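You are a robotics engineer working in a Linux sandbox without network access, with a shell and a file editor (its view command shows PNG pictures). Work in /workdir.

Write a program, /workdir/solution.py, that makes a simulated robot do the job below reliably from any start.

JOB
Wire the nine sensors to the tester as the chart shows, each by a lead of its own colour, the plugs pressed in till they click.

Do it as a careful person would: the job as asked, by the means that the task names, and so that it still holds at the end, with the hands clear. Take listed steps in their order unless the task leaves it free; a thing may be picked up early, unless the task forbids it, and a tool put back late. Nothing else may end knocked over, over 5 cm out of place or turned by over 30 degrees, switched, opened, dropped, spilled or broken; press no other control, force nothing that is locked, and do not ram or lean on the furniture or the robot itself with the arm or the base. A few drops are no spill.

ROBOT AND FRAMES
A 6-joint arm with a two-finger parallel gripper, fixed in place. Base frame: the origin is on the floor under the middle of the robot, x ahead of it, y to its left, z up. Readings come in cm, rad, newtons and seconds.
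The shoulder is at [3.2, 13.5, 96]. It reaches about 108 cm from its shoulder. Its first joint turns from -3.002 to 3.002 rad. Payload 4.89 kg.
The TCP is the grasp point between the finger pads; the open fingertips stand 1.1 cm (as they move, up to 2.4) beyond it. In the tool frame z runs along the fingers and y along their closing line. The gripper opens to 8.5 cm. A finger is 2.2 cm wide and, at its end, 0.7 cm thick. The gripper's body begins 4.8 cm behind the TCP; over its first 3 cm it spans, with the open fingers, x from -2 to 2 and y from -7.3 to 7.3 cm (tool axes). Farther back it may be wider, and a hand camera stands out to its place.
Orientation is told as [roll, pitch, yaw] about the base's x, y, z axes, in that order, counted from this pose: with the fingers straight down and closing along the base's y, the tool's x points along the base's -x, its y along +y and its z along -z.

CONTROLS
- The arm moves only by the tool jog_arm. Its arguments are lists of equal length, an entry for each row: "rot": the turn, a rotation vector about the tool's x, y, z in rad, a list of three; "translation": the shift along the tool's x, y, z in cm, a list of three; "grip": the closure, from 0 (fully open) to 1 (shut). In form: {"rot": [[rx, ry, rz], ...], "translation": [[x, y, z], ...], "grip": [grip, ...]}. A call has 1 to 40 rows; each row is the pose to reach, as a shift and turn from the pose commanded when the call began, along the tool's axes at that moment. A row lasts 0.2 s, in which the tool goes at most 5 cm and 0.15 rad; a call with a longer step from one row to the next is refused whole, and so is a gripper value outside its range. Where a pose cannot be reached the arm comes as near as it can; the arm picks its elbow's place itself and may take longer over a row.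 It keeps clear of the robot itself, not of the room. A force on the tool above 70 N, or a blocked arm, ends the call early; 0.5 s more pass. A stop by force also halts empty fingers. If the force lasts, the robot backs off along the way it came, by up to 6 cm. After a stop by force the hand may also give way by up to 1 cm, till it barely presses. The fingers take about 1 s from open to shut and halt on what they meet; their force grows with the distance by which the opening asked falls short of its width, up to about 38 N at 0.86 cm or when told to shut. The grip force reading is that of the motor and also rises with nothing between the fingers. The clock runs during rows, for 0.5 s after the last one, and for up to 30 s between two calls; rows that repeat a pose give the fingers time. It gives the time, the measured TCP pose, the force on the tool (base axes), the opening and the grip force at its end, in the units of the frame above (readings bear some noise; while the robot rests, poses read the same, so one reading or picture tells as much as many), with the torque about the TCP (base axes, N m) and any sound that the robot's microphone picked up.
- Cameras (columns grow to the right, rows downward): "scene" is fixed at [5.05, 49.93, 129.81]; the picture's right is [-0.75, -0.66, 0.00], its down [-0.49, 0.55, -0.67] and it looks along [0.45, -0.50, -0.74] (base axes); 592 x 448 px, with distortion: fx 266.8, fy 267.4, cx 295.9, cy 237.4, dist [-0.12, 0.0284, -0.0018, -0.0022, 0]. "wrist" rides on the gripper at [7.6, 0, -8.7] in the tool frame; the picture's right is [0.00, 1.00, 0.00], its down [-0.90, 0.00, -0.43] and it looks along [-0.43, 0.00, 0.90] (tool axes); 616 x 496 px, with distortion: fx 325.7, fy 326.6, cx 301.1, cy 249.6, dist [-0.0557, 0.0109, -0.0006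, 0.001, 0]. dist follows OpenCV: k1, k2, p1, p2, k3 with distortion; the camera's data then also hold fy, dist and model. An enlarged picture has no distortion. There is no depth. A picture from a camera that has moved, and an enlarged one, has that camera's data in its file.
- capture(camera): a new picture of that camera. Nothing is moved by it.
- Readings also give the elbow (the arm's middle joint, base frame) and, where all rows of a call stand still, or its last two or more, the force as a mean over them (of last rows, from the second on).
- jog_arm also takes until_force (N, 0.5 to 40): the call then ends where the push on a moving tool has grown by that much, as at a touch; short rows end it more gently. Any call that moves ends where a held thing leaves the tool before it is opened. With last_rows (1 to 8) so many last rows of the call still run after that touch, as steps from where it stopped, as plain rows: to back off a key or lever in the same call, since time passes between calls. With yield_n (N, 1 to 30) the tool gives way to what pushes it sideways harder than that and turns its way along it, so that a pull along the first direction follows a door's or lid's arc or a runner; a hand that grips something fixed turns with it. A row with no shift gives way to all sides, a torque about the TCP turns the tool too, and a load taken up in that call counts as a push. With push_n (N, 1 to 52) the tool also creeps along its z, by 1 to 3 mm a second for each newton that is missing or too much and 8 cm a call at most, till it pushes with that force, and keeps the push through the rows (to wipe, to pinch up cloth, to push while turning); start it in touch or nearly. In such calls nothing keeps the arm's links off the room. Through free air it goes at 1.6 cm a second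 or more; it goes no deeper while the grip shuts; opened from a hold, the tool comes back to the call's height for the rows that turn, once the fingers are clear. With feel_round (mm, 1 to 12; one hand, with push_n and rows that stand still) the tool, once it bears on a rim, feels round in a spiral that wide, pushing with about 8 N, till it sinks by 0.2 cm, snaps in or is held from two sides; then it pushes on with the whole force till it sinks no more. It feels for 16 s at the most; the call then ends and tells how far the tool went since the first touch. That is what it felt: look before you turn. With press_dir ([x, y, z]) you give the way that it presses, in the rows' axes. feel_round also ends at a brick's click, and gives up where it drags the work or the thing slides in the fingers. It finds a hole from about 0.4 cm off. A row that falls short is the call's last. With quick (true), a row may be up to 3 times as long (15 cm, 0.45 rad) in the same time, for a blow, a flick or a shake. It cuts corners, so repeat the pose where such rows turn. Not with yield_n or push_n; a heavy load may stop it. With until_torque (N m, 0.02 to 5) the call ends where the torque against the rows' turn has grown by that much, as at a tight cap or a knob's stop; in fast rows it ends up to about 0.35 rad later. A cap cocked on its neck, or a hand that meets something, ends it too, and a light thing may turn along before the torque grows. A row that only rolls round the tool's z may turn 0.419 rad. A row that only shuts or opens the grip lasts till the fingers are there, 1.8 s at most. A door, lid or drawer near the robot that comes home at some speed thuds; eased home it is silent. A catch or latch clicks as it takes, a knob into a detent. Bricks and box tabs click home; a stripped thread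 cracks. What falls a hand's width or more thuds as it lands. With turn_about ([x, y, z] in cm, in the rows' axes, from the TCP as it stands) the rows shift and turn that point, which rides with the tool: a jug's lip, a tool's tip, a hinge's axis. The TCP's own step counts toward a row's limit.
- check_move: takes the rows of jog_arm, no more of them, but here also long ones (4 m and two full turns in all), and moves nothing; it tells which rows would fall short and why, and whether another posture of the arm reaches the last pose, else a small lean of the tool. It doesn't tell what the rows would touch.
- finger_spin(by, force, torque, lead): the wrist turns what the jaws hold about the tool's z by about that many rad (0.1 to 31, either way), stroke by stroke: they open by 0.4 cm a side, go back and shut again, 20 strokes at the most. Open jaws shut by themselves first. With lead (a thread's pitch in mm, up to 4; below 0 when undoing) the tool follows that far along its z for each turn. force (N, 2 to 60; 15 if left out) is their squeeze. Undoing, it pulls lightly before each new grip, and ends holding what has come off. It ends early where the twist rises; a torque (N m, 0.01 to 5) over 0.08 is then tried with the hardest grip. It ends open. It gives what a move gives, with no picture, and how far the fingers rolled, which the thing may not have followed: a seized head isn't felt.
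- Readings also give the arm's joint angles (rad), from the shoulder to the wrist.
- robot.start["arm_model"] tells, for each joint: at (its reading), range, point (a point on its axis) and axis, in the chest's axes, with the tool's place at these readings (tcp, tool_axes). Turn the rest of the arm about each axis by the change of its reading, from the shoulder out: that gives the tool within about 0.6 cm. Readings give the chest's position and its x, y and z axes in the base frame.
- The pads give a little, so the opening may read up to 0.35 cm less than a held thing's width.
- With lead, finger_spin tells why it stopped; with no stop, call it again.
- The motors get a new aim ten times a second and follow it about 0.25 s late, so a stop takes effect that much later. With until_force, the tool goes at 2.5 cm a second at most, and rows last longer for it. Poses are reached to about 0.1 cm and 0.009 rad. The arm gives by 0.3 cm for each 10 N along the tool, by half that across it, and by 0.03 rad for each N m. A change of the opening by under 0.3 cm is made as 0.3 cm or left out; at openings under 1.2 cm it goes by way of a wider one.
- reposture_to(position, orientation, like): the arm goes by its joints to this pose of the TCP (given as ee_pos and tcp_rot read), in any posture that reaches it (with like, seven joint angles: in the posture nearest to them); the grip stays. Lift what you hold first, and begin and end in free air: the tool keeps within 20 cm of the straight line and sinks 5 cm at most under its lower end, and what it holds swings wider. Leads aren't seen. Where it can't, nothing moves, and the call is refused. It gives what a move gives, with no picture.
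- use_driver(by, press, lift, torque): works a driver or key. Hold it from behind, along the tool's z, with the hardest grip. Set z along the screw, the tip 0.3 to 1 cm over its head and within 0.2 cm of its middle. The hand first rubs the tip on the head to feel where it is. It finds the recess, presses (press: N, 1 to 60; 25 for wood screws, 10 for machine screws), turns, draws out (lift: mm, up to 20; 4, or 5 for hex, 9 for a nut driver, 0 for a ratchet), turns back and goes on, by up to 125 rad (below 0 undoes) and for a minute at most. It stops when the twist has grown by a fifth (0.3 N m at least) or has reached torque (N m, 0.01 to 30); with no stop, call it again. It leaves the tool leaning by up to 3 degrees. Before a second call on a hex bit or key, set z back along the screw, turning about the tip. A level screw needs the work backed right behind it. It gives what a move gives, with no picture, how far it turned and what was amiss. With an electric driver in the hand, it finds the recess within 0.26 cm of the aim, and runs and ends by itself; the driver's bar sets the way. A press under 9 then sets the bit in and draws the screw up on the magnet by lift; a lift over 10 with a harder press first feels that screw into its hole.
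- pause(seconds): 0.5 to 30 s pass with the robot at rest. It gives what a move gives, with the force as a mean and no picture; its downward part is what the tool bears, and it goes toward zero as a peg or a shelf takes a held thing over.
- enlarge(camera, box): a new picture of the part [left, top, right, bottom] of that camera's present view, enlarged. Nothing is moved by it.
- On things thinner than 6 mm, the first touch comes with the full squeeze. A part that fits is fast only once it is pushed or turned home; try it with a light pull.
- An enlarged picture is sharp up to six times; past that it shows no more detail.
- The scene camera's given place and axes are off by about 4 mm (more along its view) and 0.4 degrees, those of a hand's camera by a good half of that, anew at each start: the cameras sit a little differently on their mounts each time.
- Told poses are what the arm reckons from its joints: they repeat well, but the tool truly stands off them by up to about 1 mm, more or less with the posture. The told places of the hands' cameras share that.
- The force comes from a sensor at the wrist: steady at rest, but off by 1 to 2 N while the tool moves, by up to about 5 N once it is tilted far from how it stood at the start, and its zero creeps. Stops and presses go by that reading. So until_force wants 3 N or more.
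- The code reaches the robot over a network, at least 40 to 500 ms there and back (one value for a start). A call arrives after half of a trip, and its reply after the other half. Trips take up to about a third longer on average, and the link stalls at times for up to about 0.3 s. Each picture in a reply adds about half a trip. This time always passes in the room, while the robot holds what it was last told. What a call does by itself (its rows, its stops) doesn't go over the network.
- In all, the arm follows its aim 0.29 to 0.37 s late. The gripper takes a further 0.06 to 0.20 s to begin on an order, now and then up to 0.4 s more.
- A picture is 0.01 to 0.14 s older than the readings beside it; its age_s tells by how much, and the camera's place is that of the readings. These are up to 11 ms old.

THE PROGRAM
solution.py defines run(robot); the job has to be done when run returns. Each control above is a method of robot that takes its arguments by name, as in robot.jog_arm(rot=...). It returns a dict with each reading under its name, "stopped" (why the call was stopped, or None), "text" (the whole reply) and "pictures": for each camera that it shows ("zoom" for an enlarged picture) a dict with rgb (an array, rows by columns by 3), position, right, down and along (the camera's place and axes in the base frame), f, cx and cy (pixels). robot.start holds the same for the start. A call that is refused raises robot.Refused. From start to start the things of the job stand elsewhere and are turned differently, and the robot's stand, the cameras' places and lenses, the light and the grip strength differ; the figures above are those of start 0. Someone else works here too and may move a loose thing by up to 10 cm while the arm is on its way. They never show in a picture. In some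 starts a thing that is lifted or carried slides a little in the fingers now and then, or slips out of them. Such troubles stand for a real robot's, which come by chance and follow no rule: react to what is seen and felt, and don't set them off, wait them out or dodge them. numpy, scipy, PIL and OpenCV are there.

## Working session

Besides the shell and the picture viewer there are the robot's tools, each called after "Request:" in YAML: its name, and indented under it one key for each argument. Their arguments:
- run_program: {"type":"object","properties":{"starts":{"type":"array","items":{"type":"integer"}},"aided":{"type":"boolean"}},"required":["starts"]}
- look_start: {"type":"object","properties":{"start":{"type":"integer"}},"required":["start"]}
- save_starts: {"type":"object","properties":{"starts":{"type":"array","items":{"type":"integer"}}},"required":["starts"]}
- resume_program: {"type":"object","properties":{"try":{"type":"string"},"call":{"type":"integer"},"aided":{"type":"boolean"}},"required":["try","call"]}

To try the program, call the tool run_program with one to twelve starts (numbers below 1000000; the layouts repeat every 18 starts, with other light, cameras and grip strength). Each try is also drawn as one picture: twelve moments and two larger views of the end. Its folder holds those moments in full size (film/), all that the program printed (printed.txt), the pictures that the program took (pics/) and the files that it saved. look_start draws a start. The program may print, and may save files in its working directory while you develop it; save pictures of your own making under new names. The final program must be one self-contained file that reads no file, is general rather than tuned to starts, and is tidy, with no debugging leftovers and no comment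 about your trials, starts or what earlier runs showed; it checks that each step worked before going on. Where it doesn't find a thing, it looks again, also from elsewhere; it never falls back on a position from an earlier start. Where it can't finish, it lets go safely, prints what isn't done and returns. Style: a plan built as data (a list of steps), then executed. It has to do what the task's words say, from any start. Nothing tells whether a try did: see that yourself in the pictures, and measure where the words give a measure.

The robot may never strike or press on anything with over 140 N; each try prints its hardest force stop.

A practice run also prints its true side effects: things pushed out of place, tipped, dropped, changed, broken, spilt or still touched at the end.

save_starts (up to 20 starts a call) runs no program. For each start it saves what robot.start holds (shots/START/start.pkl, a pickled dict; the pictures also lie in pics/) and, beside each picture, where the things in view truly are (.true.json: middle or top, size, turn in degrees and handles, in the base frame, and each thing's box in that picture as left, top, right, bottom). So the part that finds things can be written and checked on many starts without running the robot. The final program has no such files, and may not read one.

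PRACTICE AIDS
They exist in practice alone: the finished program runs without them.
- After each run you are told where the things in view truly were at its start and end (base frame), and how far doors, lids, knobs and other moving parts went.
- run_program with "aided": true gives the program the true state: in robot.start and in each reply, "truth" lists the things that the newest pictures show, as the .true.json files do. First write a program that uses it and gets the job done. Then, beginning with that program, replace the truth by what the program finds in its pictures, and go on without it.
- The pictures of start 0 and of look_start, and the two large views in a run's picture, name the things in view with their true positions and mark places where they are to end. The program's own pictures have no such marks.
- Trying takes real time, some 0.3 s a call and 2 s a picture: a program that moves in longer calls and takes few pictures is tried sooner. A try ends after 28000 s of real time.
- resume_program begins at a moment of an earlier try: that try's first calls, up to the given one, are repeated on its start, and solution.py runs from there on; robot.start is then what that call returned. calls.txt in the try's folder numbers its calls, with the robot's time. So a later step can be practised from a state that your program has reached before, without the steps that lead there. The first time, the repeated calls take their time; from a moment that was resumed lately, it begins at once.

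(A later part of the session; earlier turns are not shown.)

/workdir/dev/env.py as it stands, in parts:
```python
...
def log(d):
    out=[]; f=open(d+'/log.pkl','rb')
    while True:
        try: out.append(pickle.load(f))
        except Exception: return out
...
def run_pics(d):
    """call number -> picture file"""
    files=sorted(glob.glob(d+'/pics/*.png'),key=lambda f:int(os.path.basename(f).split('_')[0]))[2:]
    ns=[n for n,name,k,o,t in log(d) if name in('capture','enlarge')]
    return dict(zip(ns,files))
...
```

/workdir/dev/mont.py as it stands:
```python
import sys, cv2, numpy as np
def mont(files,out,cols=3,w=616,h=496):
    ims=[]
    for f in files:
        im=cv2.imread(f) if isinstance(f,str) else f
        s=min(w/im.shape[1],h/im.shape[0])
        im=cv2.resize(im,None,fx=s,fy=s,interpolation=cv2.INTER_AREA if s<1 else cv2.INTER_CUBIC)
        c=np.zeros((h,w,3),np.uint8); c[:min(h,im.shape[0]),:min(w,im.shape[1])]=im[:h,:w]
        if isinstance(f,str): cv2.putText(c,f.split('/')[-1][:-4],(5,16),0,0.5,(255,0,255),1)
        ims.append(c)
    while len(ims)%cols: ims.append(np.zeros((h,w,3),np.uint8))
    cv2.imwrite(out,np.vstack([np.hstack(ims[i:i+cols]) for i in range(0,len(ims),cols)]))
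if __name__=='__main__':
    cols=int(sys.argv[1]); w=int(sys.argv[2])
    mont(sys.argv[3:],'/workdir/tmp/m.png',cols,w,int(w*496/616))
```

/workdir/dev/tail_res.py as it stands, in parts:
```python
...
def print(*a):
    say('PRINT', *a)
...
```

Request:
run_program:
  starts: [63,65,54,55,57,58,59,60,62,66,67,69]
  aided: true

```text
start 63: the program ran to its end; ended at 1668 s after 656 calls; force stops 1, the hardest at 70 N; side effects: none; picture: runs/048_start63/film.png
truly, at the start (base frame, cm): red lead middle [63.5, 19.4, 74.3]; red plug middle [62.9, 9.8, 74.7], turned 69.0 degrees; red plug middle [66.3, 11.9, 74.7], turned -119.0 degrees; yellow lead middle [60.6, 34.3, 74.3]; yellow plug middle [57.9, 25.2, 74.7], turned -107.0 degrees; yellow plug middle [61.9, 24.9, 74.7], turned 174.0 degrees; blue lead middle [67.7, -29.3, 74.6]; blue plug middle [63.4, -22.2, 74.7], turned -117.0 degrees; blue plug middle [67.2, -21.0, 74.7], turned -31.0 degrees; red lead middle [78.0, 34.4, 74.3]; red plug middle [78.0, 25.0, 74.7], turned -79.0 degrees; red plug middle [81.9, 25.8, 74.7], turned -43.0 degrees; yellow lead middle [66.4, -18.3, 75.0]; yellow plug middle [62.5, -14.3, 74.7], turned 179.0 degrees; yellow plug middle [66.4, -13.6, 74.7], turned -145.0 degrees; blue lead middle [76.8, -44.1, 74.3]
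truly, at the end (base frame, cm): red lead middle [83.3, -7.2, 84.2]; red plug middle [75.5, -14.0, 82.0], turned -104.0 degrees; red plug middle [86.0, 1.9, 82.4], turned 163.0 degrees; yellow lead middle [79.7, -10.5, 85.8]; yellow plug middle [75.5, -18.0, 82.0], turned -107.0 degrees; yellow plug middle [85.9, -6.1, 82.7], turned 176.0 degrees; blue lead middle [78.1, -7.4, 85.3]; blue plug middle [75.5, 2.0, 82.0], turned -89.0 degrees; blue plug middle [86.0, -14.0, 82.4], turned 101.0 degrees; red lead middle [80.3, 6.7, 86.0]; red plug middle [86.0, 6.0, 82.4], turned 175.0 degrees; red plug middle [75.5, 10.0, 82.0], turned 105.0 degrees; yellow lead middle [82.8, 3.2, 83.5]; yellow plug middle [75.5, 6.0, 82.0], turned -150.0 degrees; yellow plug middle [86.0, -2.0, 82.4], turned -164.0 degrees; blue lead middle [79.7, -18.8, 90.5]

start 65: the program ran to its end; ended at 1979 s after 715 calls; force stops 0; side effects: none; picture: runs/048_start65/film.png
truly, at the start (base frame, cm): red lead middle [65.0, 24.3, 74.4]; red plug middle [65.9, 14.9, 74.7], turned -153.0 degrees; red plug middle [69.5, 16.6, 74.7], turned -71.0 degrees; yellow lead middle [65.7, 32.6, 74.3]; yellow plug middle [66.9, 23.2, 74.7], turned 114.0 degrees; yellow plug middle [70.7, 24.6, 74.7], turned -24.0 degrees; blue lead middle [67.8, -40.7, 74.5]; blue plug middle [64.5, -31.9, 74.7], turned -98.0 degrees; blue plug middle [68.0, -31.3, 74.7], turned -79.0 degrees; red lead middle [74.0, 32.4, 74.3]; red plug middle [76.0, 23.2, 74.7], turned -67.0 degrees; red plug middle [79.6, 24.9, 74.7], turned -31.0 degrees; yellow lead middle [75.0, -11.3, 74.3]; yellow plug middle [69.9, -3.8, 74.7], turned -101.0 degrees; yellow plug middle [73.3, -1.7, 74.7],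 turned 94.0 degrees; blue lead middle [82.3, -40.9, 74.3]
truly, at the end (base frame, cm): red lead middle [87.2, -2.6, 87.8]; red plug middle [80.4, -9.1, 82.1], turned -104.0 degrees; yellow lead middle [84.0, -5.0, 86.2]; yellow plug middle [80.5, -13.0, 82.0], turned -106.0 degrees; yellow plug middle [91.0, -1.0, 82.4], turned -178.0 degrees; blue lead middle [87.2, -14.1, 83.7]; blue plug middle [91.0, -13.0, 82.4], turned -9.0 degrees; blue plug middle [80.5, -17.0, 82.0], turned -15.0 degrees; red lead middle [88.0, 13.2, 84.2]; red plug middle [80.5, 15.0, 82.0], turned -90.0 degrees; red plug middle [91.0, 11.0, 82.4], turned -178.0 degrees; yellow lead middle [85.6, 5.5, 82.2]; yellow plug middle [80.5, 11.1, 82.0], turned -75.0 degrees; yellow plug middle [91.0, 3.0, 82.4], turned 8.0 degrees; blue lead middle [84.6, -2.2, 88.4]; blue plug middle [80.5, 7.0, 82.0], turned -90.0 degrees

start 54: the program ran to its end; ended at 1522 s after 549 calls; force stops 0; side effects: none; picture: runs/048_start54/film.png
truly, at the start (base frame, cm): red lead middle [71.4, 18.0, 74.3]; red plug middle [65.7, 10.5, 74.7], turned -117.0 degrees; red plug middle [69.3, 8.8, 74.7], turned -80.0 degrees; yellow lead middle [64.3, 27.4, 74.3]; yellow plug middle [62.3, 18.1, 74.7], turned -91.0 degrees; yellow plug middle [66.3, 18.1, 74.7], turned -55.0 degrees; blue lead middle [65.9, -49.2, 74.3]; blue plug middle [62.2, -40.5, 74.7], turned -76.0 degrees; blue plug middle [66.1, -39.7, 74.7], turned -11.0 degrees; red lead middle [82.9, 28.1, 74.3]; red plug middle [78.3, 19.9, 74.7], turned -134.0 degrees; red plug middle [82.1, 18.6, 74.7], turned 93.0 degrees; yellow lead middle [66.4, -12.2, 74.3]; yellow plug middle [61.3, -4.2, 74.7], turned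 -66.0 degrees; yellow plug middle [65.0, -2.8, 74.7], turned -1.0 degrees; blue lead middle [82.0, -45.9, 74.3]
truly, at the end (base frame, cm): red lead middle [78.9, -4.5, 86.6]; red plug middle [75.5, -14.0, 82.0], turned -106.0 degrees; red plug middle [86.0, 2.0, 82.4], turned 71.0 degrees; yellow lead middle [79.7, -10.2, 86.4]; yellow plug middle [75.5, -18.0, 82.0], turned -106.0 degrees; yellow plug middle [86.0, -6.0, 82.4], turned -177.0 degrees; blue lead middle [78.7, -7.6, 87.2]; blue plug middle [75.5, 2.0, 82.0], turned -89.0 degrees; blue plug middle [86.0, -14.0, 82.4], turned 94.0 degrees; red lead middle [80.7, 11.4, 88.2]; red plug middle [75.5, 9.9, 82.0], turned -90.0 degrees; red plug middle [86.0, 6.0, 82.4], turned 75.0 degrees; yellow lead middle [79.3, -1.3, 85.2]; yellow plug middle [75.5, 6.0, 82.1], turned -75.0 degrees; yellow plug middle [86.0, -2.0, 82.4], turned 106.0 degrees; blue lead middle [79.9, -22.5, 88.3]

start 55: the program ran to its end; ended at 1294 s after 519 calls; force stops 0; side effects: none; picture: runs/048_start55/film.png
truly, at the start (base frame, cm): red lead middle [67.2, 36.8, 74.3]; red plug middle [62.7, 28.4, 74.7], turned -119.0 degrees; red plug middle [66.5, 27.3, 74.7], turned -55.0 degrees; yellow lead middle [57.8, 30.8, 74.3]; yellow plug middle [57.2, 21.4, 74.7], turned -94.0 degrees; yellow plug middle [61.2, 22.0, 74.7], turned -30.0 degrees; blue lead middle [59.3, -28.1, 74.3]; blue plug middle [56.2, -19.5, 74.7], turned -135.0 degrees; blue plug middle [60.1, -18.4, 74.7], turned 81.0 degrees; red lead middle [73.4, 36.6, 74.3]; red plug middle [70.5, 27.7, 74.7], turned -129.0 degrees; red plug middle [74.4, 27.2, 74.7], turned 66.0 degrees; yellow lead middle [60.1, -10.8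, 74.3]; yellow plug middle [58.0, -1.8, 74.7], turned -115.0 degrees; yellow plug middle [62.0, -1.4, 74.7], turned -89.0 degrees; blue lead middle [76.4, -39.4, 74.3]
truly, at the end (base frame, cm): red lead middle [73.1, 0.8, 87.5]; red plug middle [70.5, -9.0, 82.1], turned -90.0 degrees; red plug middle [81.0, 7.0, 82.5], turned 56.0 degrees; yellow lead middle [75.6, -1.7, 89.3]; yellow plug middle [70.5, -1.1, 82.1], turned -107.0 degrees; yellow plug middle [81.0, -5.0, 82.4], turned -134.0 degrees; blue lead middle [74.6, -2.0, 87.2]; blue plug middle [70.6, 7.0, 82.1], turned -89.0 degrees; blue plug middle [81.1, -9.0, 82.5], turned 90.0 degrees; red lead middle [75.6, 16.6, 88.4]; red plug middle [70.5, 14.9, 82.0], turned -89.0 degrees; red plug middle [81.0, 11.0, 82.4], turned 62.0 degrees; yellow lead middle [77.5, -8.7, 86.7]; yellow plug middle [81.0, -1.0, 82.4], turned 53.0 degrees; yellow plug middle [70.5, -13.0, 82.0], turned 75.0 degrees; blue lead middle [75.6, -18.0, 89.6]

start 57: the program ran to its end; ended at 1448 s after 518 calls; force stops 0; side effects: none; picture: runs/048_start57/film.png
truly, at the start (base frame, cm): red lead middle [61.9, 35.1, 74.3]; red plug middle [60.1, 25.8, 74.7], turned -90.0 degrees; red plug middle [64.1, 25.9, 74.7], turned -54.0 degrees; yellow lead middle [54.6, 31.2, 74.3]; yellow plug middle [50.2, 22.8, 74.7], turned -107.0 degrees; yellow plug middle [54.0, 21.7, 74.7], turned -71.0 degrees; blue lead middle [45.5, -38.5, 74.2]; blue plug middle [49.0, -29.7, 74.7], turned -122.0 degrees; blue plug middle [52.3, -31.9, 74.7], turned -21.0 degrees; red lead middle [68.6, 39.2, 74.3]; red plug middle [67.9, 29.7, 74.7], turned -83.0 degrees; red plug middle [71.9, 30.3, 74.7],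 turned -47.0 degrees; yellow lead middle [54.3, -12.9, 74.3]; yellow plug middle [51.9, -5.0, 74.7], turned -130.0 degrees; yellow plug middle [55.9, -4.5, 74.7], turned -63.0 degrees; blue lead middle [56.6, -28.1, 74.3]
truly, at the end (base frame, cm): red lead middle [68.0, 0.6, 87.4]; red plug middle [65.5, -9.0, 82.1], turned -90.0 degrees; red plug middle [76.0, 7.0, 82.5], turned 56.0 degrees; yellow lead middle [71.1, 1.6, 86.0]; yellow plug middle [65.5, -1.0, 82.0], turned -105.0 degrees; yellow plug middle [76.0, -5.0, 82.4], turned 23.0 degrees; blue lead middle [71.0, -13.3, 85.7]; blue plug middle [65.5, -17.0, 82.0], turned 75.0 degrees; red lead middle [70.6, 17.1, 87.7]; red plug middle [65.5, 14.9, 82.0], turned -90.0 degrees; red plug middle [76.0, 11.0, 82.4], turned 39.0 degrees; yellow lead middle [68.9, -3.5, 86.0]; yellow plug middle [76.0, -1.0, 82.4], turned -133.0 degrees; yellow plug middle [65.5, -13.1, 82.1], turned 74.0 degrees; blue lead middle [68.5, -2.7, 86.7]; blue plug middle [65.5, 7.0, 82.1], turned -91.0 degrees

start 58: the program ran to its end; ended at 1408 s after 522 calls; force stops 0; side effects: none; picture: runs/048_start58/film.png
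truly, at the start (base frame, cm): red lead middle [69.2, 27.5, 74.3]; red plug middle [65.0, 19.1, 74.7], turned -106.0 degrees; red plug middle [68.9, 18.1, 74.7], turned -70.0 degrees; yellow lead middle [60.2, 36.8, 74.3]; yellow plug middle [58.0, 27.6, 74.7], turned -93.0 degrees; yellow plug middle [62.0, 27.5, 74.7], turned -56.0 degrees; blue lead middle [60.2, -32.4, 74.3]; blue plug middle [59.4, -23.0, 74.7], turned -94.0 degrees; blue plug middle [63.4, -23.5, 74.7], turned -29.0 degrees; red lead middle [79.0, 42.9, 74.3]; red plug middle [77.9, 33.5, 74.7], turned -86.0 degrees; red plug middle [81.8, 33.9, 74.7], turned -50.0 degrees; yellow lead middle [68.3, -0.4, 74.3]; yellow plug middle [65.8, 8.7, 74.7], turned -84.0 degrees; yellow plug middle [69.8, 8.9, 74.7], turned -19.0 degrees; blue lead middle [79.4, -34.4, 74.3]
truly, at the end (base frame, cm): red lead middle [79.0, 5.2, 88.2]; red plug middle [75.5, -4.0, 82.0], turned -90.0 degrees; red plug middle [86.0, 12.0, 82.4], turned 79.0 degrees; yellow lead middle [80.3, 10.0, 85.8]; yellow plug middle [86.0, 8.0, 82.4], turned 173.0 degrees; yellow plug middle [75.5, 16.0, 82.0], turned 105.0 degrees; blue lead middle [79.0, 2.9, 87.7]; blue plug middle [75.5, 12.0, 82.0], turned -74.0 degrees; blue plug middle [86.0, -4.0, 82.4], turned 109.0 degrees; red lead middle [80.4, 20.3, 89.4]; red plug middle [75.5, 20.0, 82.0], turned -89.0 degrees; red plug middle [86.0, 16.0, 82.4], turned 84.0 degrees; yellow lead middle [79.3, -0.1, 86.7]; yellow plug middle [86.0, 4.0, 82.4], turned -110.0 degrees; yellow plug middle [75.5, -8.0, 82.0], turned 76.0 degrees; blue lead middle [80.3, -10.5, 90.8]

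start 59: the program ran to its end; ended at 1365 s after 534 calls; force stops 0; side effects: none; picture: runs/048_start59/film.png
truly, at the start (base frame, cm): red lead middle [18.5, 49.0, 74.3]; red plug middle [25.8, 42.9, 74.7], turned -27.0 degrees; red plug middle [27.6, 46.5, 74.7], turned 5.0 degrees; yellow lead middle [11.2, 60.8, 74.3]; yellow plug middle [18.7, 55.1, 74.7], turned -26.0 degrees; yellow plug middle [20.4, 58.8, 74.7], turned 10.0 degrees; blue lead middle [61.2, 4.9, 74.3]; blue plug middle [57.3, 13.5, 74.7], turned -77.0 degrees; blue plug middle [61.2, 14.4, 74.7], turned 20.0 degrees; red lead middle [20.9, 70.0, 74.3]; red plug middle [27.5, 63.3, 74.7], turned -35.0 degrees; red plug middle [29.7, 66.7, 74.7], turned 2.0 degrees; yellow lead middle [39.6, 30.9, 74.3]; yellow plug middle [32.3, 36.9, 74.7], turned -49.0 degrees; yellow plug middle [35.4, 39.4, 74.7], turned 16.0 degrees; blue lead middle [76.5, 19.5, 74.3]
truly, at the end (base frame, cm): red lead middle [48.2, 49.1, 86.7]; red plug middle [52.7, 40.0, 82.0], turned -61.0 degrees; red plug middle [48.8, 58.7, 82.4], turned 101.0 degrees; yellow lead middle [53.7, 44.1, 86.0]; yellow plug middle [57.3, 50.2, 82.4], turned 10.0 degrees; yellow plug middle [47.0, 45.6, 82.0], turned 150.0 degrees; blue lead middle [58.6, 40.5, 86.7]; blue plug middle [62.9, 44.6, 82.4], turned 50.0 degrees; blue plug middle [58.3, 34.3, 82.0], turned 120.0 degrees; red lead middle [38.0, 61.6, 88.3]; red plug middle [35.7, 56.9, 82.0], turned -44.0 degrees; red plug middle [45.9, 61.5, 82.4], turned 100.0 degrees; yellow lead middle [46.4, 51.6, 85.4]; yellow plug middle [38.5, 54.1, 82.0], turned -30.0 degrees; yellow plug middle [51.6, 55.9, 82.4], turned -170.0 degrees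; blue lead middle [50.4, 46.3, 87.7]

start 60: the program ran to its end; ended at 1317 s after 536 calls; force stops 0; side effects: none; picture: runs/048_start60/film.png
truly, at the start (base frame, cm): red lead middle [69.7, 38.4, 74.3]; red plug middle [67.6, 29.2, 74.7], turned -84.0 degrees; red plug middle [71.6, 29.2, 74.7], turned -24.0 degrees; yellow lead middle [57.4, 22.4, 74.3]; yellow plug middle [60.5, 13.5, 74.7], turned -98.0 degrees; yellow plug middle [63.9, 15.5, 74.7], turned -71.0 degrees; blue lead middle [60.0, -37.2, 74.3]; blue plug middle [59.0, -27.8, 74.7], turned -93.0 degrees; blue plug middle [62.9, -28.2, 74.7], turned -28.0 degrees; red lead middle [75.7, 36.3, 74.3]; red plug middle [77.0, 26.9, 74.7], turned 129.0 degrees; red plug middle [80.7, 28.3, 74.7], turned -54.0 degrees; yellow lead middle [65.9, -0.3, 74.3]; yellow plug middle [66.0, 9.1, 74.7], turned -100.0 degrees; yellow plug middle [69.9, 8.2, 74.7], turned -35.0 degrees; blue lead middle [79.3, -41.2, 74.3]
truly, at the end (base frame, cm): red lead middle [78.7, 0.4, 87.0]; red plug middle [75.5, -9.0, 82.0], turned -90.0 degrees; red plug middle [86.0, 7.0, 82.4], turned 71.0 degrees; yellow lead middle [80.4, -6.3, 86.6]; yellow plug middle [86.0, -5.0, 82.4], turned -65.0 degrees; yellow plug middle [75.4, -1.1, 82.1], turned 106.0 degrees; blue lead middle [78.8, -2.5, 87.3]; blue plug middle [75.5, 7.0, 82.0], turned -74.0 degrees; blue plug middle [86.0, -9.0, 82.4], turned 102.0 degrees; red lead middle [80.5, 16.0, 88.9]; red plug middle [75.5, 15.0, 82.0], turned -90.0 degrees; red plug middle [86.0, 11.0, 82.4], turned 76.0 degrees; yellow lead middle [79.3, -4.7, 84.5]; yellow plug middle [86.0, -1.0, 82.4], turned -117.0 degrees; yellow plug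 middle [75.5, -13.0, 82.0], turned 74.0 degrees; blue lead middle [80.4, -11.6, 89.0]

start 62: the program ran to its end; ended at 1766 s after 607 calls; force stops 0; side effects: none; picture: runs/048_start62/film.png
truly, at the start (base frame, cm): red lead middle [54.3, 17.6, 74.3]; red plug middle [54.1, 8.1, 74.7], turned -72.0 degrees; red plug middle [58.1, 8.9, 74.7], turned -27.0 degrees; yellow lead middle [55.9, 29.6, 74.3]; yellow plug middle [53.3, 20.5, 74.7], turned -94.0 degrees; yellow plug middle [57.3, 20.3, 74.7], turned -43.0 degrees; blue lead middle [57.4, -51.4, 74.3]; blue plug middle [53.4, -42.8, 74.7], turned -74.0 degrees; blue plug middle [57.3, -41.9, 74.7], turned -9.0 degrees; red lead middle [74.6, 28.0, 74.3]; red plug middle [73.2, 18.6, 74.7], turned -87.0 degrees; red plug middle [77.2, 18.9, 74.7], turned -51.0 degrees; yellow lead middle [63.5, -23.2, 74.3]; yellow plug middle [59.0, -14.8, 74.7], turned -71.0 degrees; yellow plug middle [62.8, -13.7, 74.7], turned -6.0 degrees; blue lead middle [76.3, -48.4, 74.3]
truly, at the end (base frame, cm): red lead middle [73.3, -9.0, 86.4]; red plug middle [70.5, -19.0, 82.1], turned -92.0 degrees; red plug middle [81.0, -3.0, 82.4], turned 56.0 degrees; yellow lead middle [78.0, -0.6, 83.7]; yellow plug middle [70.5, 1.0, 82.0], turned -104.0 degrees; yellow plug middle [81.0, -7.0, 82.4], turned 44.0 degrees; blue lead middle [73.6, -12.4, 87.4]; blue plug middle [70.5, -3.0, 82.0], turned -90.0 degrees; blue plug middle [81.0, -19.0, 82.4], turned 108.0 degrees; red lead middle [76.1, 6.6, 89.6]; red plug middle [70.5, 5.0, 82.0], turned -90.0 degrees; red plug middle [81.0, 1.0, 82.4], turned -127.0 degrees; yellow lead middle [75.2, -16.8, 86.7]; yellow plug middle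 [70.5, -10.9, 82.1], turned -73.0 degrees; yellow plug middle [81.0, -15.0, 82.4], turned 109.0 degrees; blue lead middle [74.6, -23.8, 90.6]

start 66: the program ran to its end; ended at 1438 s after 531 calls; force stops 0; side effects: none; picture: runs/048_start66/film.png
truly, at the start (base frame, cm): red lead middle [63.8, 18.8, 74.3]; red plug middle [59.1, 10.7, 74.7], turned -109.0 degrees; red plug middle [62.9, 9.4, 74.7], turned -73.0 degrees; yellow lead middle [50.0, 22.9, 74.3]; yellow plug middle [47.5, 13.7, 74.7], turned -94.0 degrees; yellow plug middle [51.5, 13.5, 74.7], turned -58.0 degrees; blue lead middle [59.9, -38.1, 74.3]; blue plug middle [55.9, -29.5, 74.7], turned 104.0 degrees; blue plug middle [59.8, -28.6, 74.7], turned 35.0 degrees; red lead middle [70.7, 21.2, 74.3]; red plug middle [68.1, 12.1, 74.7], turned -95.0 degrees; red plug middle [72.1, 11.8, 74.7], turned -59.0 degrees; yellow lead middle [55.6, -22.0, 74.3]; yellow plug middle [52.7, -14.1, 74.7], turned -120.0 degrees; yellow plug middle [56.3, -12.5, 74.7], turned -124.0 degrees; blue lead middle [69.4, -56.4, 74.3]
truly, at the end (base frame, cm): red lead middle [68.2, -14.3, 87.1]; red plug middle [65.5, -24.0, 82.1], turned -91.0 degrees; red plug middle [76.0, -8.0, 82.4], turned 58.0 degrees; yellow lead middle [73.5, -5.3, 84.9]; yellow plug middle [65.5, -4.0, 82.0], turned -104.0 degrees; yellow plug middle [76.0, -12.0, 82.4], turned 28.0 degrees; blue lead middle [68.7, -17.7, 86.8]; blue plug middle [65.5, -8.0, 82.0], turned -88.0 degrees; blue plug middle [76.0, -24.0, 82.4], turned 108.0 degrees; red lead middle [70.5, 2.0, 88.2]; red plug middle [65.5, -0.1, 82.0], turned -90.0 degrees; red plug middle [76.0, -4.0, 82.4], turned 24.0 degrees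; yellow lead middle [74.6, -24.2, 84.9]; yellow plug middle [76.0, -16.0, 82.4], turned 47.0 degrees; yellow plug middle [65.5, -28.1, 82.1], turned 75.0 degrees; blue lead middle [70.5, -32.3, 90.0]

start 67: the program ran to its end; ended at 1403 s after 544 calls; force stops 0; side effects: none; picture: runs/048_start67/film.png
truly, at the start (base frame, cm): red lead middle [65.1, 8.1, 74.3]; red plug middle [59.5, 0.2, 74.7], turned 57.0 degrees; red plug middle [63.4, -0.7, 74.7], turned -132.0 degrees; yellow lead middle [59.9, 21.9, 74.3]; yellow plug middle [62.1, 12.7, 74.7], turned -65.0 degrees; yellow plug middle [65.7, 14.4, 74.7], turned 22.0 degrees; blue lead middle [65.6, -39.9, 74.3]; blue plug middle [63.6, -31.7, 74.7], turned -124.0 degrees; blue plug middle [67.4, -30.4, 74.7], turned -64.0 degrees; red lead middle [78.6, 18.2, 74.3]; red plug middle [78.1, 8.8, 74.7], turned -82.0 degrees; red plug middle [82.1, 9.5, 74.7], turned -46.0 degrees; yellow lead middle [66.5, -28.4, 74.3]; yellow plug middle [61.6, -20.3, 74.7], turned -52.0 degrees; yellow plug middle [65.4, -19.0, 74.7], turned 24.0 degrees; blue lead middle [78.7, -53.7, 74.3]
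truly, at the end (base frame, cm): red lead middle [82.1, -16.2, 86.6]; red plug middle [75.5, -24.0, 82.0], turned -105.0 degrees; red plug middle [86.0, -8.0, 82.4], turned -73.0 degrees; yellow lead middle [81.1, -21.2, 85.9]; yellow plug middle [75.5, -16.0, 82.0], turned -104.0 degrees; yellow plug middle [86.0, -20.0, 82.4], turned -171.0 degrees; blue lead middle [79.1, -17.2, 86.6]; blue plug middle [75.5, -8.0, 82.1], turned 0.0 degrees; blue plug middle [86.0, -24.0, 82.4], turned 86.0 degrees; red lead middle [80.2, -3.3, 86.5]; red plug middle [86.0, -4.0, 82.5], turned 175.0 degrees; red plug middle [75.5, 0.0, 82.0], turned 106.0 degrees; yellow lead middle [79.4, -11.5, 85.3]; yellow plug middle [75.5, -4.0, 82.1], turned -75.0 degrees; yellow plug middle [86.0, -12.0, 82.4], turned 99.0 degrees; blue lead middle [79.8, -32.1, 87.8]

start 69: the program ran to its end; ended at 1767 s after 666 calls; force stops 0; side effects: none; picture: runs/048_start69/film.png
truly, at the start (base frame, cm): red lead middle [63.1, 21.5, 74.3]; red plug middle [65.5, 12.4, 74.7], turned 106.0 degrees; red plug middle [69.1, 14.2, 74.7], turned 127.0 degrees; yellow lead middle [62.2, 29.2, 74.4]; yellow plug middle [64.1, 19.9, 74.7], turned -67.0 degrees; yellow plug middle [67.7, 21.5, 74.7], turned 36.0 degrees; blue lead middle [72.0, -26.1, 74.5]; blue plug middle [66.1, -19.0, 74.7], turned 133.0 degrees; blue plug middle [69.5, -16.9, 74.7], turned 179.0 degrees; red lead middle [85.8, 33.5, 74.3]; red plug middle [80.0, 26.0, 74.7], turned -117.0 degrees; red plug middle [83.6, 24.3, 74.7], turned -81.0 degrees; yellow lead middle [68.8, -12.9, 74.3]; yellow plug middle [70.9, -5.2, 74.7], turned -155.0 degrees; yellow plug middle [74.8, -5.6, 74.7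], turned 7.0 degrees; blue lead middle [84.0, -36.5, 74.3]
truly, at the end (base frame, cm): red lead middle [83.7, 0.5, 86.8]; red plug middle [80.5, -9.0, 82.0], turned -90.0 degrees; red plug middle [91.0, 7.0, 82.4], turned 86.0 degrees; yellow lead middle [84.9, 4.9, 86.1]; yellow plug middle [91.0, 3.0, 82.4], turned 174.0 degrees; yellow plug middle [80.5, 11.0, 82.0], turned 105.0 degrees; blue lead middle [85.7, -3.1, 83.6]; blue plug middle [91.0, -9.0, 82.5], turned -87.0 degrees; blue plug middle [80.5, 7.0, 82.0], turned 75.0 degrees; red lead middle [84.9, 15.8, 88.4]; red plug middle [80.5, 15.0, 82.0], turned -97.0 degrees; red plug middle [91.0, 11.0, 82.4], turned 91.0 degrees; yellow lead middle [87.5, -5.7, 83.3]; yellow plug middle [80.5, -1.0, 82.0], turned -74.0 degrees; yellow plug middle [91.0, -5.0, 82.4], turned -96.0 degrees; blue lead middle [84.9, -10.7, 87.2]
```

```bash
cd /workdir; df -h . | tail -1; cp -r runs/048_* keep/ ; for d in runs/048_*; do echo "== $d"; grep -E "PRINT|RISES|RETREAT|COVERED|STOP" $d/say.txt | cut -c1-150; done; sed -n 1,30p dev/audit.py
```

```text
/dev/vda        252G  5.7G   76G   8% /
== runs/048_start54
 547  1498  2203 RISES
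 549  1522  2214 PRINT All nine sensors are wired.
== runs/048_start55
 303   774  1183   RETREAT stop [70.48 -1.02 89.17] [-0.7 -0.5 -3.2]
 411  1043  1645   RETREAT stop [70.62 11.17 88.86] [ 2.1 -0.4 -2.4]
 517  1279  2036 RISES t1:0.09 t3:0.09 t4:0.08
 519  1294  2043 PRINT All nine sensors are wired.
== runs/048_start57
 437  1235  1851   RETREAT stop [78.63 13.25 86.73] [-1.   1.9 -0.8]
 516  1433  2119 RISES
 518  1448  2126 PRINT All nine sensors are wired.
== runs/048_start58
  33    97   203   COVERED
 520  1392  2075 RISES
 522  1408  2081 PRINT All nine sensors are wired.
== runs/048_start59
 532  1351  2069 RISES
 534  1365  2075 PRINT All nine sensors are wired.
== runs/048_start60
 480  1197  1856   RETREAT stop [75.17  0.64 84.53] [ 2.6  0.1 -3. ]
 534  1303  2004 RISES
 536  1317  2011 PRINT All nine sensors are wired.
== runs/048_start62
 265   774  1059 PRINT Another attempt at 1-B: the plug is not where it was.
 280   808  1097 PRINT Another attempt at 1-B: the plug is not where it was.
 293   838  1129 PRINT Another attempt at 1-B: the plug is not where it was.
 605  1742  2494 RISES s4:0.14
 607  1766  2505 PRINT All nine sensors are wired.
== runs/048_start63
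 371   970  1510   RETREAT stop [ 81.06 -10.17  89.74] [ 2.1  4.3 -2.5]
 558  1453  2268 RISES s5:0.10 s6:0.10 s9:0.08 t1:0.09 t2:0.09 t5:0.41 t8:0.10 t9:0.10
 606  1556  2430 RISES s4:0.08 s5:0.10 s6:0.09 t2:0.09 t5:0.43 t6:0.12 t8:0.11 t9:0.10
 654  1654  2588 RISES s5:0.11 s6:0.13 s9:0.10 t1:0.09 t2:0.09 t3:0.09 t5:0.38 t6:0.15 t7:0.10 t8:0.13 t9:0.12
 656  1668  2594 PRINT Not wired: 8-E.
== runs/048_start65
 209   565   771 PRINT Another attempt at 1-B: the plug is not where it was.
 280   752  1025   COVERED
 293   780  1103   RETREAT stop [79.28 -1.41 86.99] [ 0.4  3.  -3.8]
 452  1217  1822   STOP [ 6.2  3.2 -1.6] stopped in row 3: the force on the tool changed by as much a [68.49 -6.11 86.04] [ 0. 41. 42.]
 454  1226  1860   RETREAT stop [70.74 -4.31 89.83] [ 4.2  2.9 -2.2]
 455  1232  1889   RETREAT stop [70.72 -4.27 79.56] [-0.5  0.6  1. ]
 456  1233  1905   RETREAT stop [70.71 -4.28 79.51] [1.2 2.4 0.2]
 457  1235  1919   RETREAT stop [70.38 -4.41 79.05] [1.6 3.5 0. ]
 460  1244  1946   RETREAT stop [67.78 -7.   89.33] [ 2.4  1.7 -1.5]
 463  1257  1977   RETREAT stop [68.84 -2.07 92.64] [ 3.5  2.1 -1.6]
 465  1270  2005   RETREAT stop [68.45 -6.19 91.97] [ 3.2  2.5 -0.4]
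 467  1284  2034   RETREAT stop [66.81  0.11 91.03] [ 3.2  2.1 -0.6]
 469  1296  2062   RETREAT stop [66.3  -8.14 89.74] [ 2.6  2.6 -0.5]
 469  1296  2062 PRINT Another attempt at 9-H: the hand is caught.
 471  1303  2078   STOP [ 2.4  2.6 -2.3] stopped in row 7: the force on the tool changed by as much a [ 65.62  -8.31 101.7 ] [ 0. 20. 42.]
 473  1316  2105   RETREAT stop [ 68.36  -6.33 103.94] [ 3.3  2.9 -2.8]
 476  1331  2136   RETREAT stop [ 65.47  -8.9  101.26] [ 2.4  2.  -1.9]
 478  1344  2163   RETREAT stop [65.3  -8.99 99.35] [ 2.3  2.2 -1.6]
 553  1553  2464 PRINT Another attempt at 9-H: the plug sits badly in the fingers.
 673  1861  2888 RISES s5:0.38
 713  1963  3063 RISES
 715  1978  3069 PRINT All nine sensors are wired.
== runs/048_start66
 529  1421  2124 RISES
 531  1438  2132 PRINT All nine sensors are wired.
== runs/048_start67
 542  1389  2142 RISES
 544  1403  2149 PRINT All nine sensors are wired.
== runs/048_start69
  73   169   301 PRINT Another attempt at 3-G: the plug sits badly in the fingers.
  92   221   372   STOP [-0.9  4.5 -1.9] stopped in row 12: the force on the tool changed by as much  [89.72 -7.19 97.8 ] [  -0.  -43. -101.]
  92   221   372 PRINT Another attempt at 3-G: something is in the way.
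 116   296   473 PRINT Another attempt at 3-G: the plug is not where it was.
 664  1747  2526 RISES
 666  1767  2535 PRINT All nine sensors are wired.
import pickle,sys
for d in sys.argv[1:]:
    f=open(d+'/log.pkl','rb'); H=[]; F=0
    while True:
        try: n,name,k,o,t=pickle.load(f)
        except Exception: break
        if o.get('heard'): H.append((n,o['heard']))
    s=sum(h.count('snap') for n,h in H); print(d[5:],'net',s-sum(h.count('pop') for n,h in H),[x for x in H if x[1]!='snap'])
```

```bash
cd /workdir && python3 dev/audit.py runs/048_*; python3 dev/brief.py runs/048_start63 | cut -c1-700; cat dev/env.py | head -60
```

```text
048_start54 net 18 []
048_start55 net 18 []
048_start57 net 18 []
048_start58 net 18 []
048_start59 net 18 []
048_start60 net 18 []
048_start62 net 18 [(307, 'pop')]
048_start63 net 18 [(562, 'pop'), (610, 'pop')]
048_start65 net 18 [(677, 'pop')]
048_start66 net 18 []
048_start67 net 18 []
048_start69 net 18 [(75, 'thud'), (130, 'pop')]
== runs/048_start63
[18] 2-D c1C: P60 h56 h52 -.5 * y-150/-125 M<46>(4 2 t33 d62 r-10) P55/c2 h35 RG h45 y105 -.5 *
[80] 7-C c-1: P60 h59 h56 -.5 * y75/125 M<108>(11 -2 t-7 d27 r1) P50/c4 h53 y-108 -.6 -.9 H7 S(w0.6 z0.3 F32) S(w0.6 z0.3 F47) h50 -.6 *
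[155] 1-B c1: P60 h59 -.6 * y-75/-125 M<183>(22 -2 t-5) P50 h50 y-6/3 -.2 *
[208] 4-A c-1: P60/c2 h59 -.2 * y75/125 M<236>(22 -2 t-4) P50 h52 y-101 -.5 *
[261] 8-E c-1: P60 h59 -.4 * y75/125 M<289>(22 -1 t-6) P50 h50 y4/2 -.2 -.7 H5 S(w0.6 z0.3 F28) S(w0.6 z0.2 F40)*
[322] 5-F c-1: P60 h59 -.6 * y75/125 M<350>(22 -2 t-7) P50 h50 y2/4 h45 -.3 * R
[378] 3-G c1: P60 h59 -.2 * y-90/-125 M<406>(22 0 t-8 d6 r56) P50 h55 y101 h47 -.5 *
[431] 9-H c1: P60 h59 -.4 * y-90/-125 M<459>(22 -1 t-10) P50 h52 y88/2 -.4 *
[484] 6-J c1: P50/c3 h50 -.1 * y-82/-125 M<513>(23 -2 t-10) P50 h53 y86 -.8 * <558>RISES s5:0.10 s6:0.10 s9:0.08 t1:0.09 t2:0.09 t5:0.41 t8:0.10 t9:0.10 h62 -.5 -.8 H7 S(w0.3 z0.3 F1) S(w0.3 z0.1 F34)* <606>RISES s4:0.08 s5:0.10 s6:0.09 t2:0.09 t5:0.43 t6:0.12 t8:0.11 t9:0.10 h60 -.5 -.7 H8 S(w0.6 z0.3 F28) S(w0.6 z0.1 F37)* <654>RISES s5:0.11 s6:0.13 s9:0.10 t1:0.09 t2:0.09 t3:0.09 t5:0.38 t6:0.15 t7:0.10 t8:0.13 t9:0.12 <656>PRINT Not wired: 8-E.  end ['656', '1668', '2594']
import pickle,time,glob,json,sys,os
exec(''.join(open(f).read() for f in sorted(glob.glob('/workdir/src/*.py'))))
np.set_printoptions(precision=2,suppress=True,linewidth=200)
sys.path.insert(0,'/workdir/dev')
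from mont import mont
def pic(f):
    p=json.load(open(f[:-4]+'.json')); p['rgb']=cv2.imread(f)[...,::-1].copy(); return p
def log(d):
    out=[]; f=open(d+'/log.pkl','rb')
    while True:
        try: out.append(pickle.load(f))
        except Exception: return out
def wrists(d,mount=np.zeros(6)):
    P=[pic(f) for f in sorted(glob.glob(d+'/pics/*_wrist.png'))]
    b=white_balance(P[0]['rgb']); return [View(p,mount,b) for p in P[1:]]
def bgr(v): return np.ascontiguousarray(np.clip(v.rgb,0,255).astype(np.uint8)[...,::-1])
def ip(p): return tuple(int(round(x)) for x in p)
def drawplug(im,v,p,col=(255,255,255),k=1):
    C=np.array(list(itertools.product((-1,1),repeat=3)))*HALF_BODY
    q=v.pixel(p.centre+C@p.axes.T)*k+(k-1)/2
    for i in range(8):
        for b in (1,2,4):
            if not i&b: cv2.line(im,ip(q[i]),ip(q[i|b]),col,1,cv2.LINE_AA)
    cv2.line(im,ip(v.pixel(p.centre)*k),ip(v.pixel(p.tip)*k),(255,0,255),1)
say=print
def offline_bench(k):
    V=wrists(f'/workdir/runs/006_start{k}')
    rows,mount=adjust(V,find_rows(V[0]))
    st=pickle.load(open(f'/workdir/shots/{k}/start.pkl','rb'))
    b=Bench(Linkage(st),rows,read_chart(V[4],rows['tester']))
    for v in V[:1]+V[5:]: b.update(v)
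    return b,V
def run_pics(d):
    """call number -> picture file"""
    files=sorted(glob.glob(d+'/pics/*.png'),key=lambda f:int(os.path.basename(f).split('_')[0]))[2:]
    ns=[n for n,name,k,o,t in log(d) if name in('capture','enlarge')]
    return dict(zip(ns,files))
def run_cal(d):
    f=d+'/cal.pkl'
    f='/workdir/tmp/cal_'+os.path.basename(d)+'.pkl'
    if not os.path.exists(f):
        P=[pic(x) for x in list(run_pics(d).values())[:7]]; b=white_balance(pic(d+'/pics/000_wrist.png')['rgb'])
        V=[View(p,np.zeros(6),b) for p in P]
        rows,mount=adjust(V,find_rows(V[0])); pickle.dump(({k:(r.middle,r.yaw) for k,r in rows.items()},mount,b),open(f,'wb'))
    rows,mount,b=pickle.load(open(f,'rb')); return {k:Row(*r) for k,r in rows.items()},mount,b
def pose_of(o):
    r,p,y=o['tcp_rot']; return np.array(o['ee_pos'],float),tool_axes(y,p,r)
def inhand_set(dirs):
    out=[]
    for d in dirs:
        F=run_pics(d); rows,mount,b=run_cal(d)
        for n,name,k,o,t in log(d):
            if 'ee_pos' in o: pose=pose_of(o); w=o['width']; pitch=o['tcp_rot'][1]
            if name=='enlarge' and k['camera']=='wrist' and 1.2<w<1.6:
                c=pose[0]+pose[1]@[-0.5,0,2.3]
                T=[x for x in o['truth'] if 'plug' in x['name'] and np.linalg.norm(x['centre']-c)<1.5]
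                if T: out.append(dict(f=F[n],view=View(pic(F[n]),mount,b),pose=pose,colour=T[0]['name'].split()[0],centre=(T[0]['centre']-pose[0])@pose[1],tilt=T[0]['tilt'],pitch=np.degrees(pitch)))
    return out
def draw_map(b):
    im=np.array([[40,40,40],[0,0,255],[0,255,255],[255,80,0]],np.uint8)[b.paint]; im[(b.top>0)&(b.paint==0)]=(60,110,60)
```

```bash
cd /workdir && awk '$1>=556' runs/048_start63/say.txt | cut -c1-170 | head -60; ls runs/048_start63 | head -30
```

```text
 558  1453  2268 RISES s5:0.10 s6:0.10 s9:0.08 t1:0.09 t2:0.09 t5:0.41 t8:0.10 t9:0.10
 563  1485  2296   held (array([-0.49,  0.04,  2.33]), 61.7) 0.94 0.98
 566  1495  2325   held (array([-0.5 ,  0.04,  2.32]), 61.4) 0.99 0.99
 568  1499  2334   push 0.3 [-0.06 -0.03 -0.53] [0.6 1.5 0.6] False
 569  1501  2341   push 0.3 [-0.02 -0.03 -0.79] [-8.8  2.7 23.5] False
 571  1504  2346   HOLE 7.05
 576  1513  2367   SHOULDER 0.33 [ 0.14 -0.08  0.33] [0.7 1.5 0.9] False
 577  1516  2374   SHOULDER 0.33 [ 0.25 -0.1   0.11] [ 4.2  0.6 34.1] True
 606  1556  2430 RISES s4:0.08 s5:0.10 s6:0.09 t2:0.09 t5:0.43 t6:0.12 t8:0.11 t9:0.10
 611  1584  2456   held (array([-0.49,  0.03,  2.36]), 60.3) 0.99 1.0
 614  1594  2487   held (array([-0.51,  0.04,  2.37]), 60.0) 0.98 0.99
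 616  1598  2499   push 0.3 [-0.   -0.03 -0.53] [ 1.4  1.8 -0.1] False
 617  1601  2506   push 0.3 [-0.02 -0.03 -0.74] [-7.   1.7 23.5] False
 619  1603  2512   HOLE 8.3
 624  1612  2533   SHOULDER 0.6 [ 0.08 -0.01  0.29] [-0.5  3.1 27.6] False
 625  1614  2537   SHOULDER 0.57 [ 0.14 -0.03  0.12] [-1.9  2.5 37.1] True
 654  1654  2588 RISES s5:0.11 s6:0.13 s9:0.10 t1:0.09 t2:0.09 t3:0.09 t5:0.38 t6:0.15 t7:0.10 t8:0.13 t9:0.12
 656  1668  2594 PRINT Not wired: 8-E.
calls.txt
film
film.png
log.pkl
pics
printed.txt
say.txt
solution.py
```

```bash
cd /workdir && sed -n 60,100p dev/env.py; cat dev/mont.py; cat dev/say.py | head -40; python3 - <<'E'
exec(open('/workdir/dev/env.py').read())
L=log('runs/048_start63')
for n,name,k,o,t in L:
    if o.get('stopped') and '70' in o['stopped'] or (300<=n<=322) or (128<=n<=150) or 574<=n<=580 or 622<=n<=628:
        T=[x for x in o.get('truth',[]) if 'plug' in x['name'] and np.linalg.norm(np.array(x['centre'])-[86,-6,82.5])<1.5]
        if name=='jog_arm': print(n,name,np.array(o['ee_pos']),np.array(o['ft_force']),o['width'],o.get('heard'),(o['stopped'] or '')[:50],[ (x['centre'],x['tilt']) for x in T])
        elif T: print(n,name,[ (x['centre'],x['tilt']) for x in T])
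E
```

```text
    im=np.array([[40,40,40],[0,0,255],[0,255,255],[255,80,0]],np.uint8)[b.paint]; im[(b.top>0)&(b.paint==0)]=(60,110,60)
    for p in b.loose:
        L=b.trace(p); line=np.int32(b.cells(L.cable)[::-1]).T.copy()
        cv2.polylines(im,[line],False,(255,255,255) if L.mate else (255,0,255),1)
        cv2.line(im,ip(b.cells(p.tail)[::-1]),ip(b.cells(p.tip)[::-1]),(0,0,0) if (g:=choose_grasp(b,p)) and g.lean>0.7 else (255,0,255),2)
    return im[::-1,::-1]
def load_bench(d):
    z=pickle.load(open(d+'/bench.pkl','rb'))
    b=Bench(Linkage(log(d)[0][3]),{k:Row(*r) for k,r in z['rows'].items()},Chart(*z['chart']))
    b.paint,b.top,b.loose=z['paint'],z['top'],[Plug(*p) for p in z['loose']]
    return b
def calls(d,a,b):
    for n,name,k,o,t in log(d):
        if a<=n<=b and 'ee_pos' in o: print(n,len(k.get('rot',[])),k.get('until_force'),o['ee_pos'],np.degrees(o['tcp_rot']).round(),o['ft_force'],o['width'],o.get('heard') or '',(o['stopped'] or '')[:70],*[v for q,v in o.items() if 'out of reach' in q])
def before(d,n,cam=None,back=0):
    F=run_pics(d); K={m:(name,k.get('camera')) for m,name,k,o,t in log(d)}
    return F[[m for m in F if m<=n and (cam is None or K[m]=={'w':('capture','wrist'),'z':('enlarge','wrist'),'s':('enlarge','scene')}[cam])][-1-back]]
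def cl(d,a,b):
    for n,name,k,o,t in log(d):
        if a<=n<=b and 'ee_pos' in o: print(n,np.round(o['ee_pos'],1),np.degrees(o['tcp_rot']).round()[1:],o['ft_force'],o['moment'],o['width'],o.get('heard') or '',(o['stopped'] or '')[11:17])
import sys, cv2, numpy as np
def mont(files,out,cols=3,w=616,h=496):
    ims=[]
    for f in files:
        im=cv2.imread(f) if isinstance(f,str) else f
        s=min(w/im.shape[1],h/im.shape[0])
        im=cv2.resize(im,None,fx=s,fy=s,interpolation=cv2.INTER_AREA if s<1 else cv2.INTER_CUBIC)
        c=np.zeros((h,w,3),np.uint8); c[:min(h,im.shape[0]),:min(w,im.shape[1])]=im[:h,:w]
        if isinstance(f,str): cv2.putText(c,f.split('/')[-1][:-4],(5,16),0,0.5,(255,0,255),1)
        ims.append(c)
    while len(ims)%cols: ims.append(np.zeros((h,w,3),np.uint8))
    cv2.imwrite(out,np.vstack([np.hstack(ims[i:i+cols]) for i in range(0,len(ims),cols)]))
if __name__=='__main__':
    cols=int(sys.argv[1]); w=int(sys.argv[2])
    mont(sys.argv[3:],'/workdir/tmp/m.png',cols,w,int(w*496/616))
_R = [None]
_J = [None]
def say(*a):
    r = _R[0]
    with open('say.txt', 'a') as f:
        _print('%4d %5.0f %5.0f' % (r.n, r.clock, _time.time() - r.t0), *[round(float(x), 2) if isinstance(x, (float, np.floating)) else x for x in a], file=f)
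def snap(point, size=130):
    v = View(_R[0].start['pictures']['scene'])
    h = np.array([0.5, 0.4]) * size; m = np.clip(v.pixel(point), h + 1, np.array([591, 447]) - h)
    return _R[0].enlarge(camera='scene', box=[int(e) for e in (*(m - h), *(m + h))])

def say_mate(bench, wire, plug):
    anchor, lane, side = bench.socket(wire.ends[0]), wire.lane, np.sign(wire.lane @ bench.frame.axes[:, 1])
    plug and say("  MATE along", (plug.centre - anchor) @ lane, "front", (plug.centre - anchor) @ np.cross(UP, lane) * side, "turn", side * np.degrees(wrap(yaw_of(plug.way) - yaw_of(lane))), "dip", np.degrees(np.arcsin(-plug.way[2])), "roll", np.degrees(np.arcsin(plug.axes[2, 1])))
128 jog_arm [86.21  2.22 87.13] [-0.1  0.2  0.5] 2.01 None  []
129 jog_arm [86.2   2.22 87.13] [0.  0.1 0.4] 0.6 None  []
130 jog_arm [86.27  2.23 86.68] [-5.1 -3.  31.9] 0.63 None  []
131 jog_arm [86.29  2.26 86.67] [-8.1 -4.1 47.1] 0.63 None  []
133 jog_arm [86.16  2.16 86.69] [-0.2 -2.5  2.3] 0.6 None  []
134 jog_arm [86.21  2.26 86.68] [-0.4 -0.4  0.5] 2.61 None  []
135 jog_arm [86.55  3.5  84.21] [-0.4 -1.1  1.3] 2.61 None  []
136 jog_arm [86.53  3.5  84.22] [-1.5 -0.7  1.5] 1.41 None  []
137 jog_arm [86.55  3.46 86.3 ] [ 0.2 -0.4  0.9] 1.41 None  []
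139 jog_arm [86.51  3.59 89.96] [-0.2 -1.  -0.2] 1.41 None  []
141 jog_arm [86.58  3.73 84.98] [-1.4 -0.6  0.8] 1.41 None  []
142 jog_arm [86.64  3.75 86.03] [-0.8 -0.3  0.2] 1.41 None  []
144 jog_arm [86.63  3.62 85.26] [-0.6 -0.4  1.2] 1.41 None  []
145 jog_arm [86.58  3.67 84.18] [-0.4 -0.8  1.2] 1.41 None stopped in row 8: the force on the tool changed by []
146 jog_arm [86.6   3.66 83.8 ] [-1.9  0.2 21.3] 1.41 snap  []
147 jog_arm [86.6   3.66 83.8 ] [-5.5 -1.7 21.4] 1.41 None  []
148 jog_arm [86.61  3.64 83.81] [-0.4 -1.4  1. ] 1.41 None  []
149 jog_arm [86.6   3.63 83.82] [-0.9 -0.8  0.8] 2.61 None  []
150 jog_arm [87.34  6.07 86.86] [-0.8 -1.4  0.1] 2.61 None  []
301 jog_arm [83.93 -6.32 86.16] [0.2 1.7 0.9] 1.41 None  []
303 jog_arm [84.14 -6.24 85.53] [ 0.4  1.6 -0.1] 1.41 None  [([86.2, -6.0, 83.9], 1)]
304 jog_arm [83.99 -6.31 84.78] [-1.4  2.1  0. ] 1.41 None stopped in row 7: the force on the tool changed by [([86.0, -6.0, 83.1], 1)]
305 jog_arm [83.94 -6.26 84.22] [-8.1  2.8 24.7] 1.41 None  [([86.0, -6.0, 82.6], 1)]
306 jog_arm [83.92 -6.25 84.41] [-3.2  0.6  2.7] 1.41 None  [([86.0, -6.0, 82.8], 1)]
307 jog_arm [83.91 -6.2  84.41] [-3.  -4.7  3.3] 1.41 None  [([86.0, -6.0, 82.8], 1)]
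308 jog_arm [83.92 -6.25 84.42] [-4.9  1.   4. ] 1.41 None  [([86.0, -6.0, 82.8], 1)]
309 jog_arm [83.92 -6.25 84.41] [ 0.3  1.4 -0.1] 2.01 None  [([86.0, -6.0, 82.8], 1)]
310 jog_arm [85.45 -6.12 87.1 ] [ 0.2  1.6 -0.9] 2.01 None  [([86.0, -6.0, 82.8], 1)]
311 jog_arm [85.45 -6.14 87.11] [-0.1  1.4 -0.7] 0.6 None  [([86.0, -6.0, 82.8], 1)]
312 jog_arm [85.43 -6.11 86.57] [-1.6  2.2 27.6] 0.6 None  [([85.9, -6.0, 82.6], 4)]
313 jog_arm [85.43 -6.17 86.52] [-1.   2.  40.5] 0.6 snap  [([85.8, -6.0, 82.6], 4)]
314 enlarge [([85.8, -6.0, 82.6], 5)]
315 jog_arm [85.53 -6.1  86.72] [3.6 0.4 1.4] 0.6 None  [([85.8, -6.0, 82.8], 4)]
316 jog_arm [85.43 -6.03 86.61] [-0.1  2.1  0.1] 2.55 None  [([85.9, -6.1, 82.8], 3)]
317 jog_arm [82.77 -6.18 89.48] [ 1.2  3.2 -2.3] 2.55 None  [([85.9, -6.1, 82.8], 4)]
318 jog_arm [ 82.77  -6.23 102.62] [ 0.4  2.  -0.3] 2.61 None  [([85.9, -6.1, 82.8], 4)]
319 jog_arm [ 70.04  -1.7  102.62] [-0.3 -0.1  0.7] 2.61 None  [([85.9, -6.1, 82.8], 4)]
320 capture [([85.9, -6.1, 82.8], 4)]
321 jog_arm [ 69.56  25.13 102.53] [-1.1  0.2 -0.1] 2.61 None  [([85.9, -6.1, 82.8], 4)]
322 capture [([85.9, -6.1, 82.8], 4)]
574 jog_arm [85.97 -6.09 87.13] [-1.4  2.8 -4.6] 1.95 None  [([86.1, -6.1, 82.8], 3)]
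575 jog_arm [86.01 -6.05 87.17] [ 0.5  1.9 -0.6] 0.63 None  [([86.1, -6.0, 82.8], 3)]
576 jog_arm [86.05 -6.17 86.72] [0.7 1.5 0.9] 0.33 None stopped in row 9: the force on the tool passed its [([85.8, -6.0, 82.6], 5)]
577 jog_arm [86.16 -6.19 86.5 ] [ 4.2  0.6 34.1] 0.33 snap  [([85.9, -6.1, 82.5], 4)]
578 enlarge [([85.9, -6.1, 82.5], 4)]
579 jog_arm [86.07 -6.12 86.64] [ 5.7 -0.7 -0.1] 0.27 None  [([85.8, -6.0, 82.5], 5)]
580 jog_arm [86.08 -6.09 86.64] [ 0.6  2.2 -0.4] 2.61 None  [([86.0, -6.1, 82.8], 2)]
622 jog_arm [85.89 -5.96 87.07] [-0.8  1.9 -4.3] 1.95 None  [([86.0, -6.1, 82.8], 1)]
623 jog_arm [85.9  -5.99 87.16] [ 0.   2.  -0.6] 0.63 None  [([86.0, -6.0, 82.8], 2)]
624 jog_arm [85.92 -6.08 86.68] [-0.5  3.1 27.6] 0.6 None  [([85.9, -6.0, 82.6], 2)]
625 jog_arm [85.98 -6.1  86.51] [-1.9  2.5 37.1] 0.57 snap  [([85.9, -6.0, 82.5], 3)]
626 enlarge [([85.9, -6.0, 82.5], 3)]
627 jog_arm [85.95 -6.11 86.56] [ 3.9  0.9 -0.6] 0.48 None  [([85.8, -6.0, 82.5], 5)]
628 jog_arm [85.85 -6.04 86.7 ] [ 0.2  2.  -1.3] 2.61 None  [([85.9, -6.1, 82.7], 3)]
```

```bash
cd /workdir && python3 - <<'E'
exec(open('/workdir/dev/env.py').read())
d='runs/048_start63'
F=run_pics(d)
print([n for n in F if 295<n<320 or 560<n<630])
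mont([F[n] for n in (302,314,563,566,611,614)],'tmp/m.png',3,600,480)
E
```

```text
[296, 300, 302, 314, 563, 566, 578, 584, 586, 588, 590, 592, 594, 596, 598, 600, 602, 604, 606, 611, 614, 626]
```

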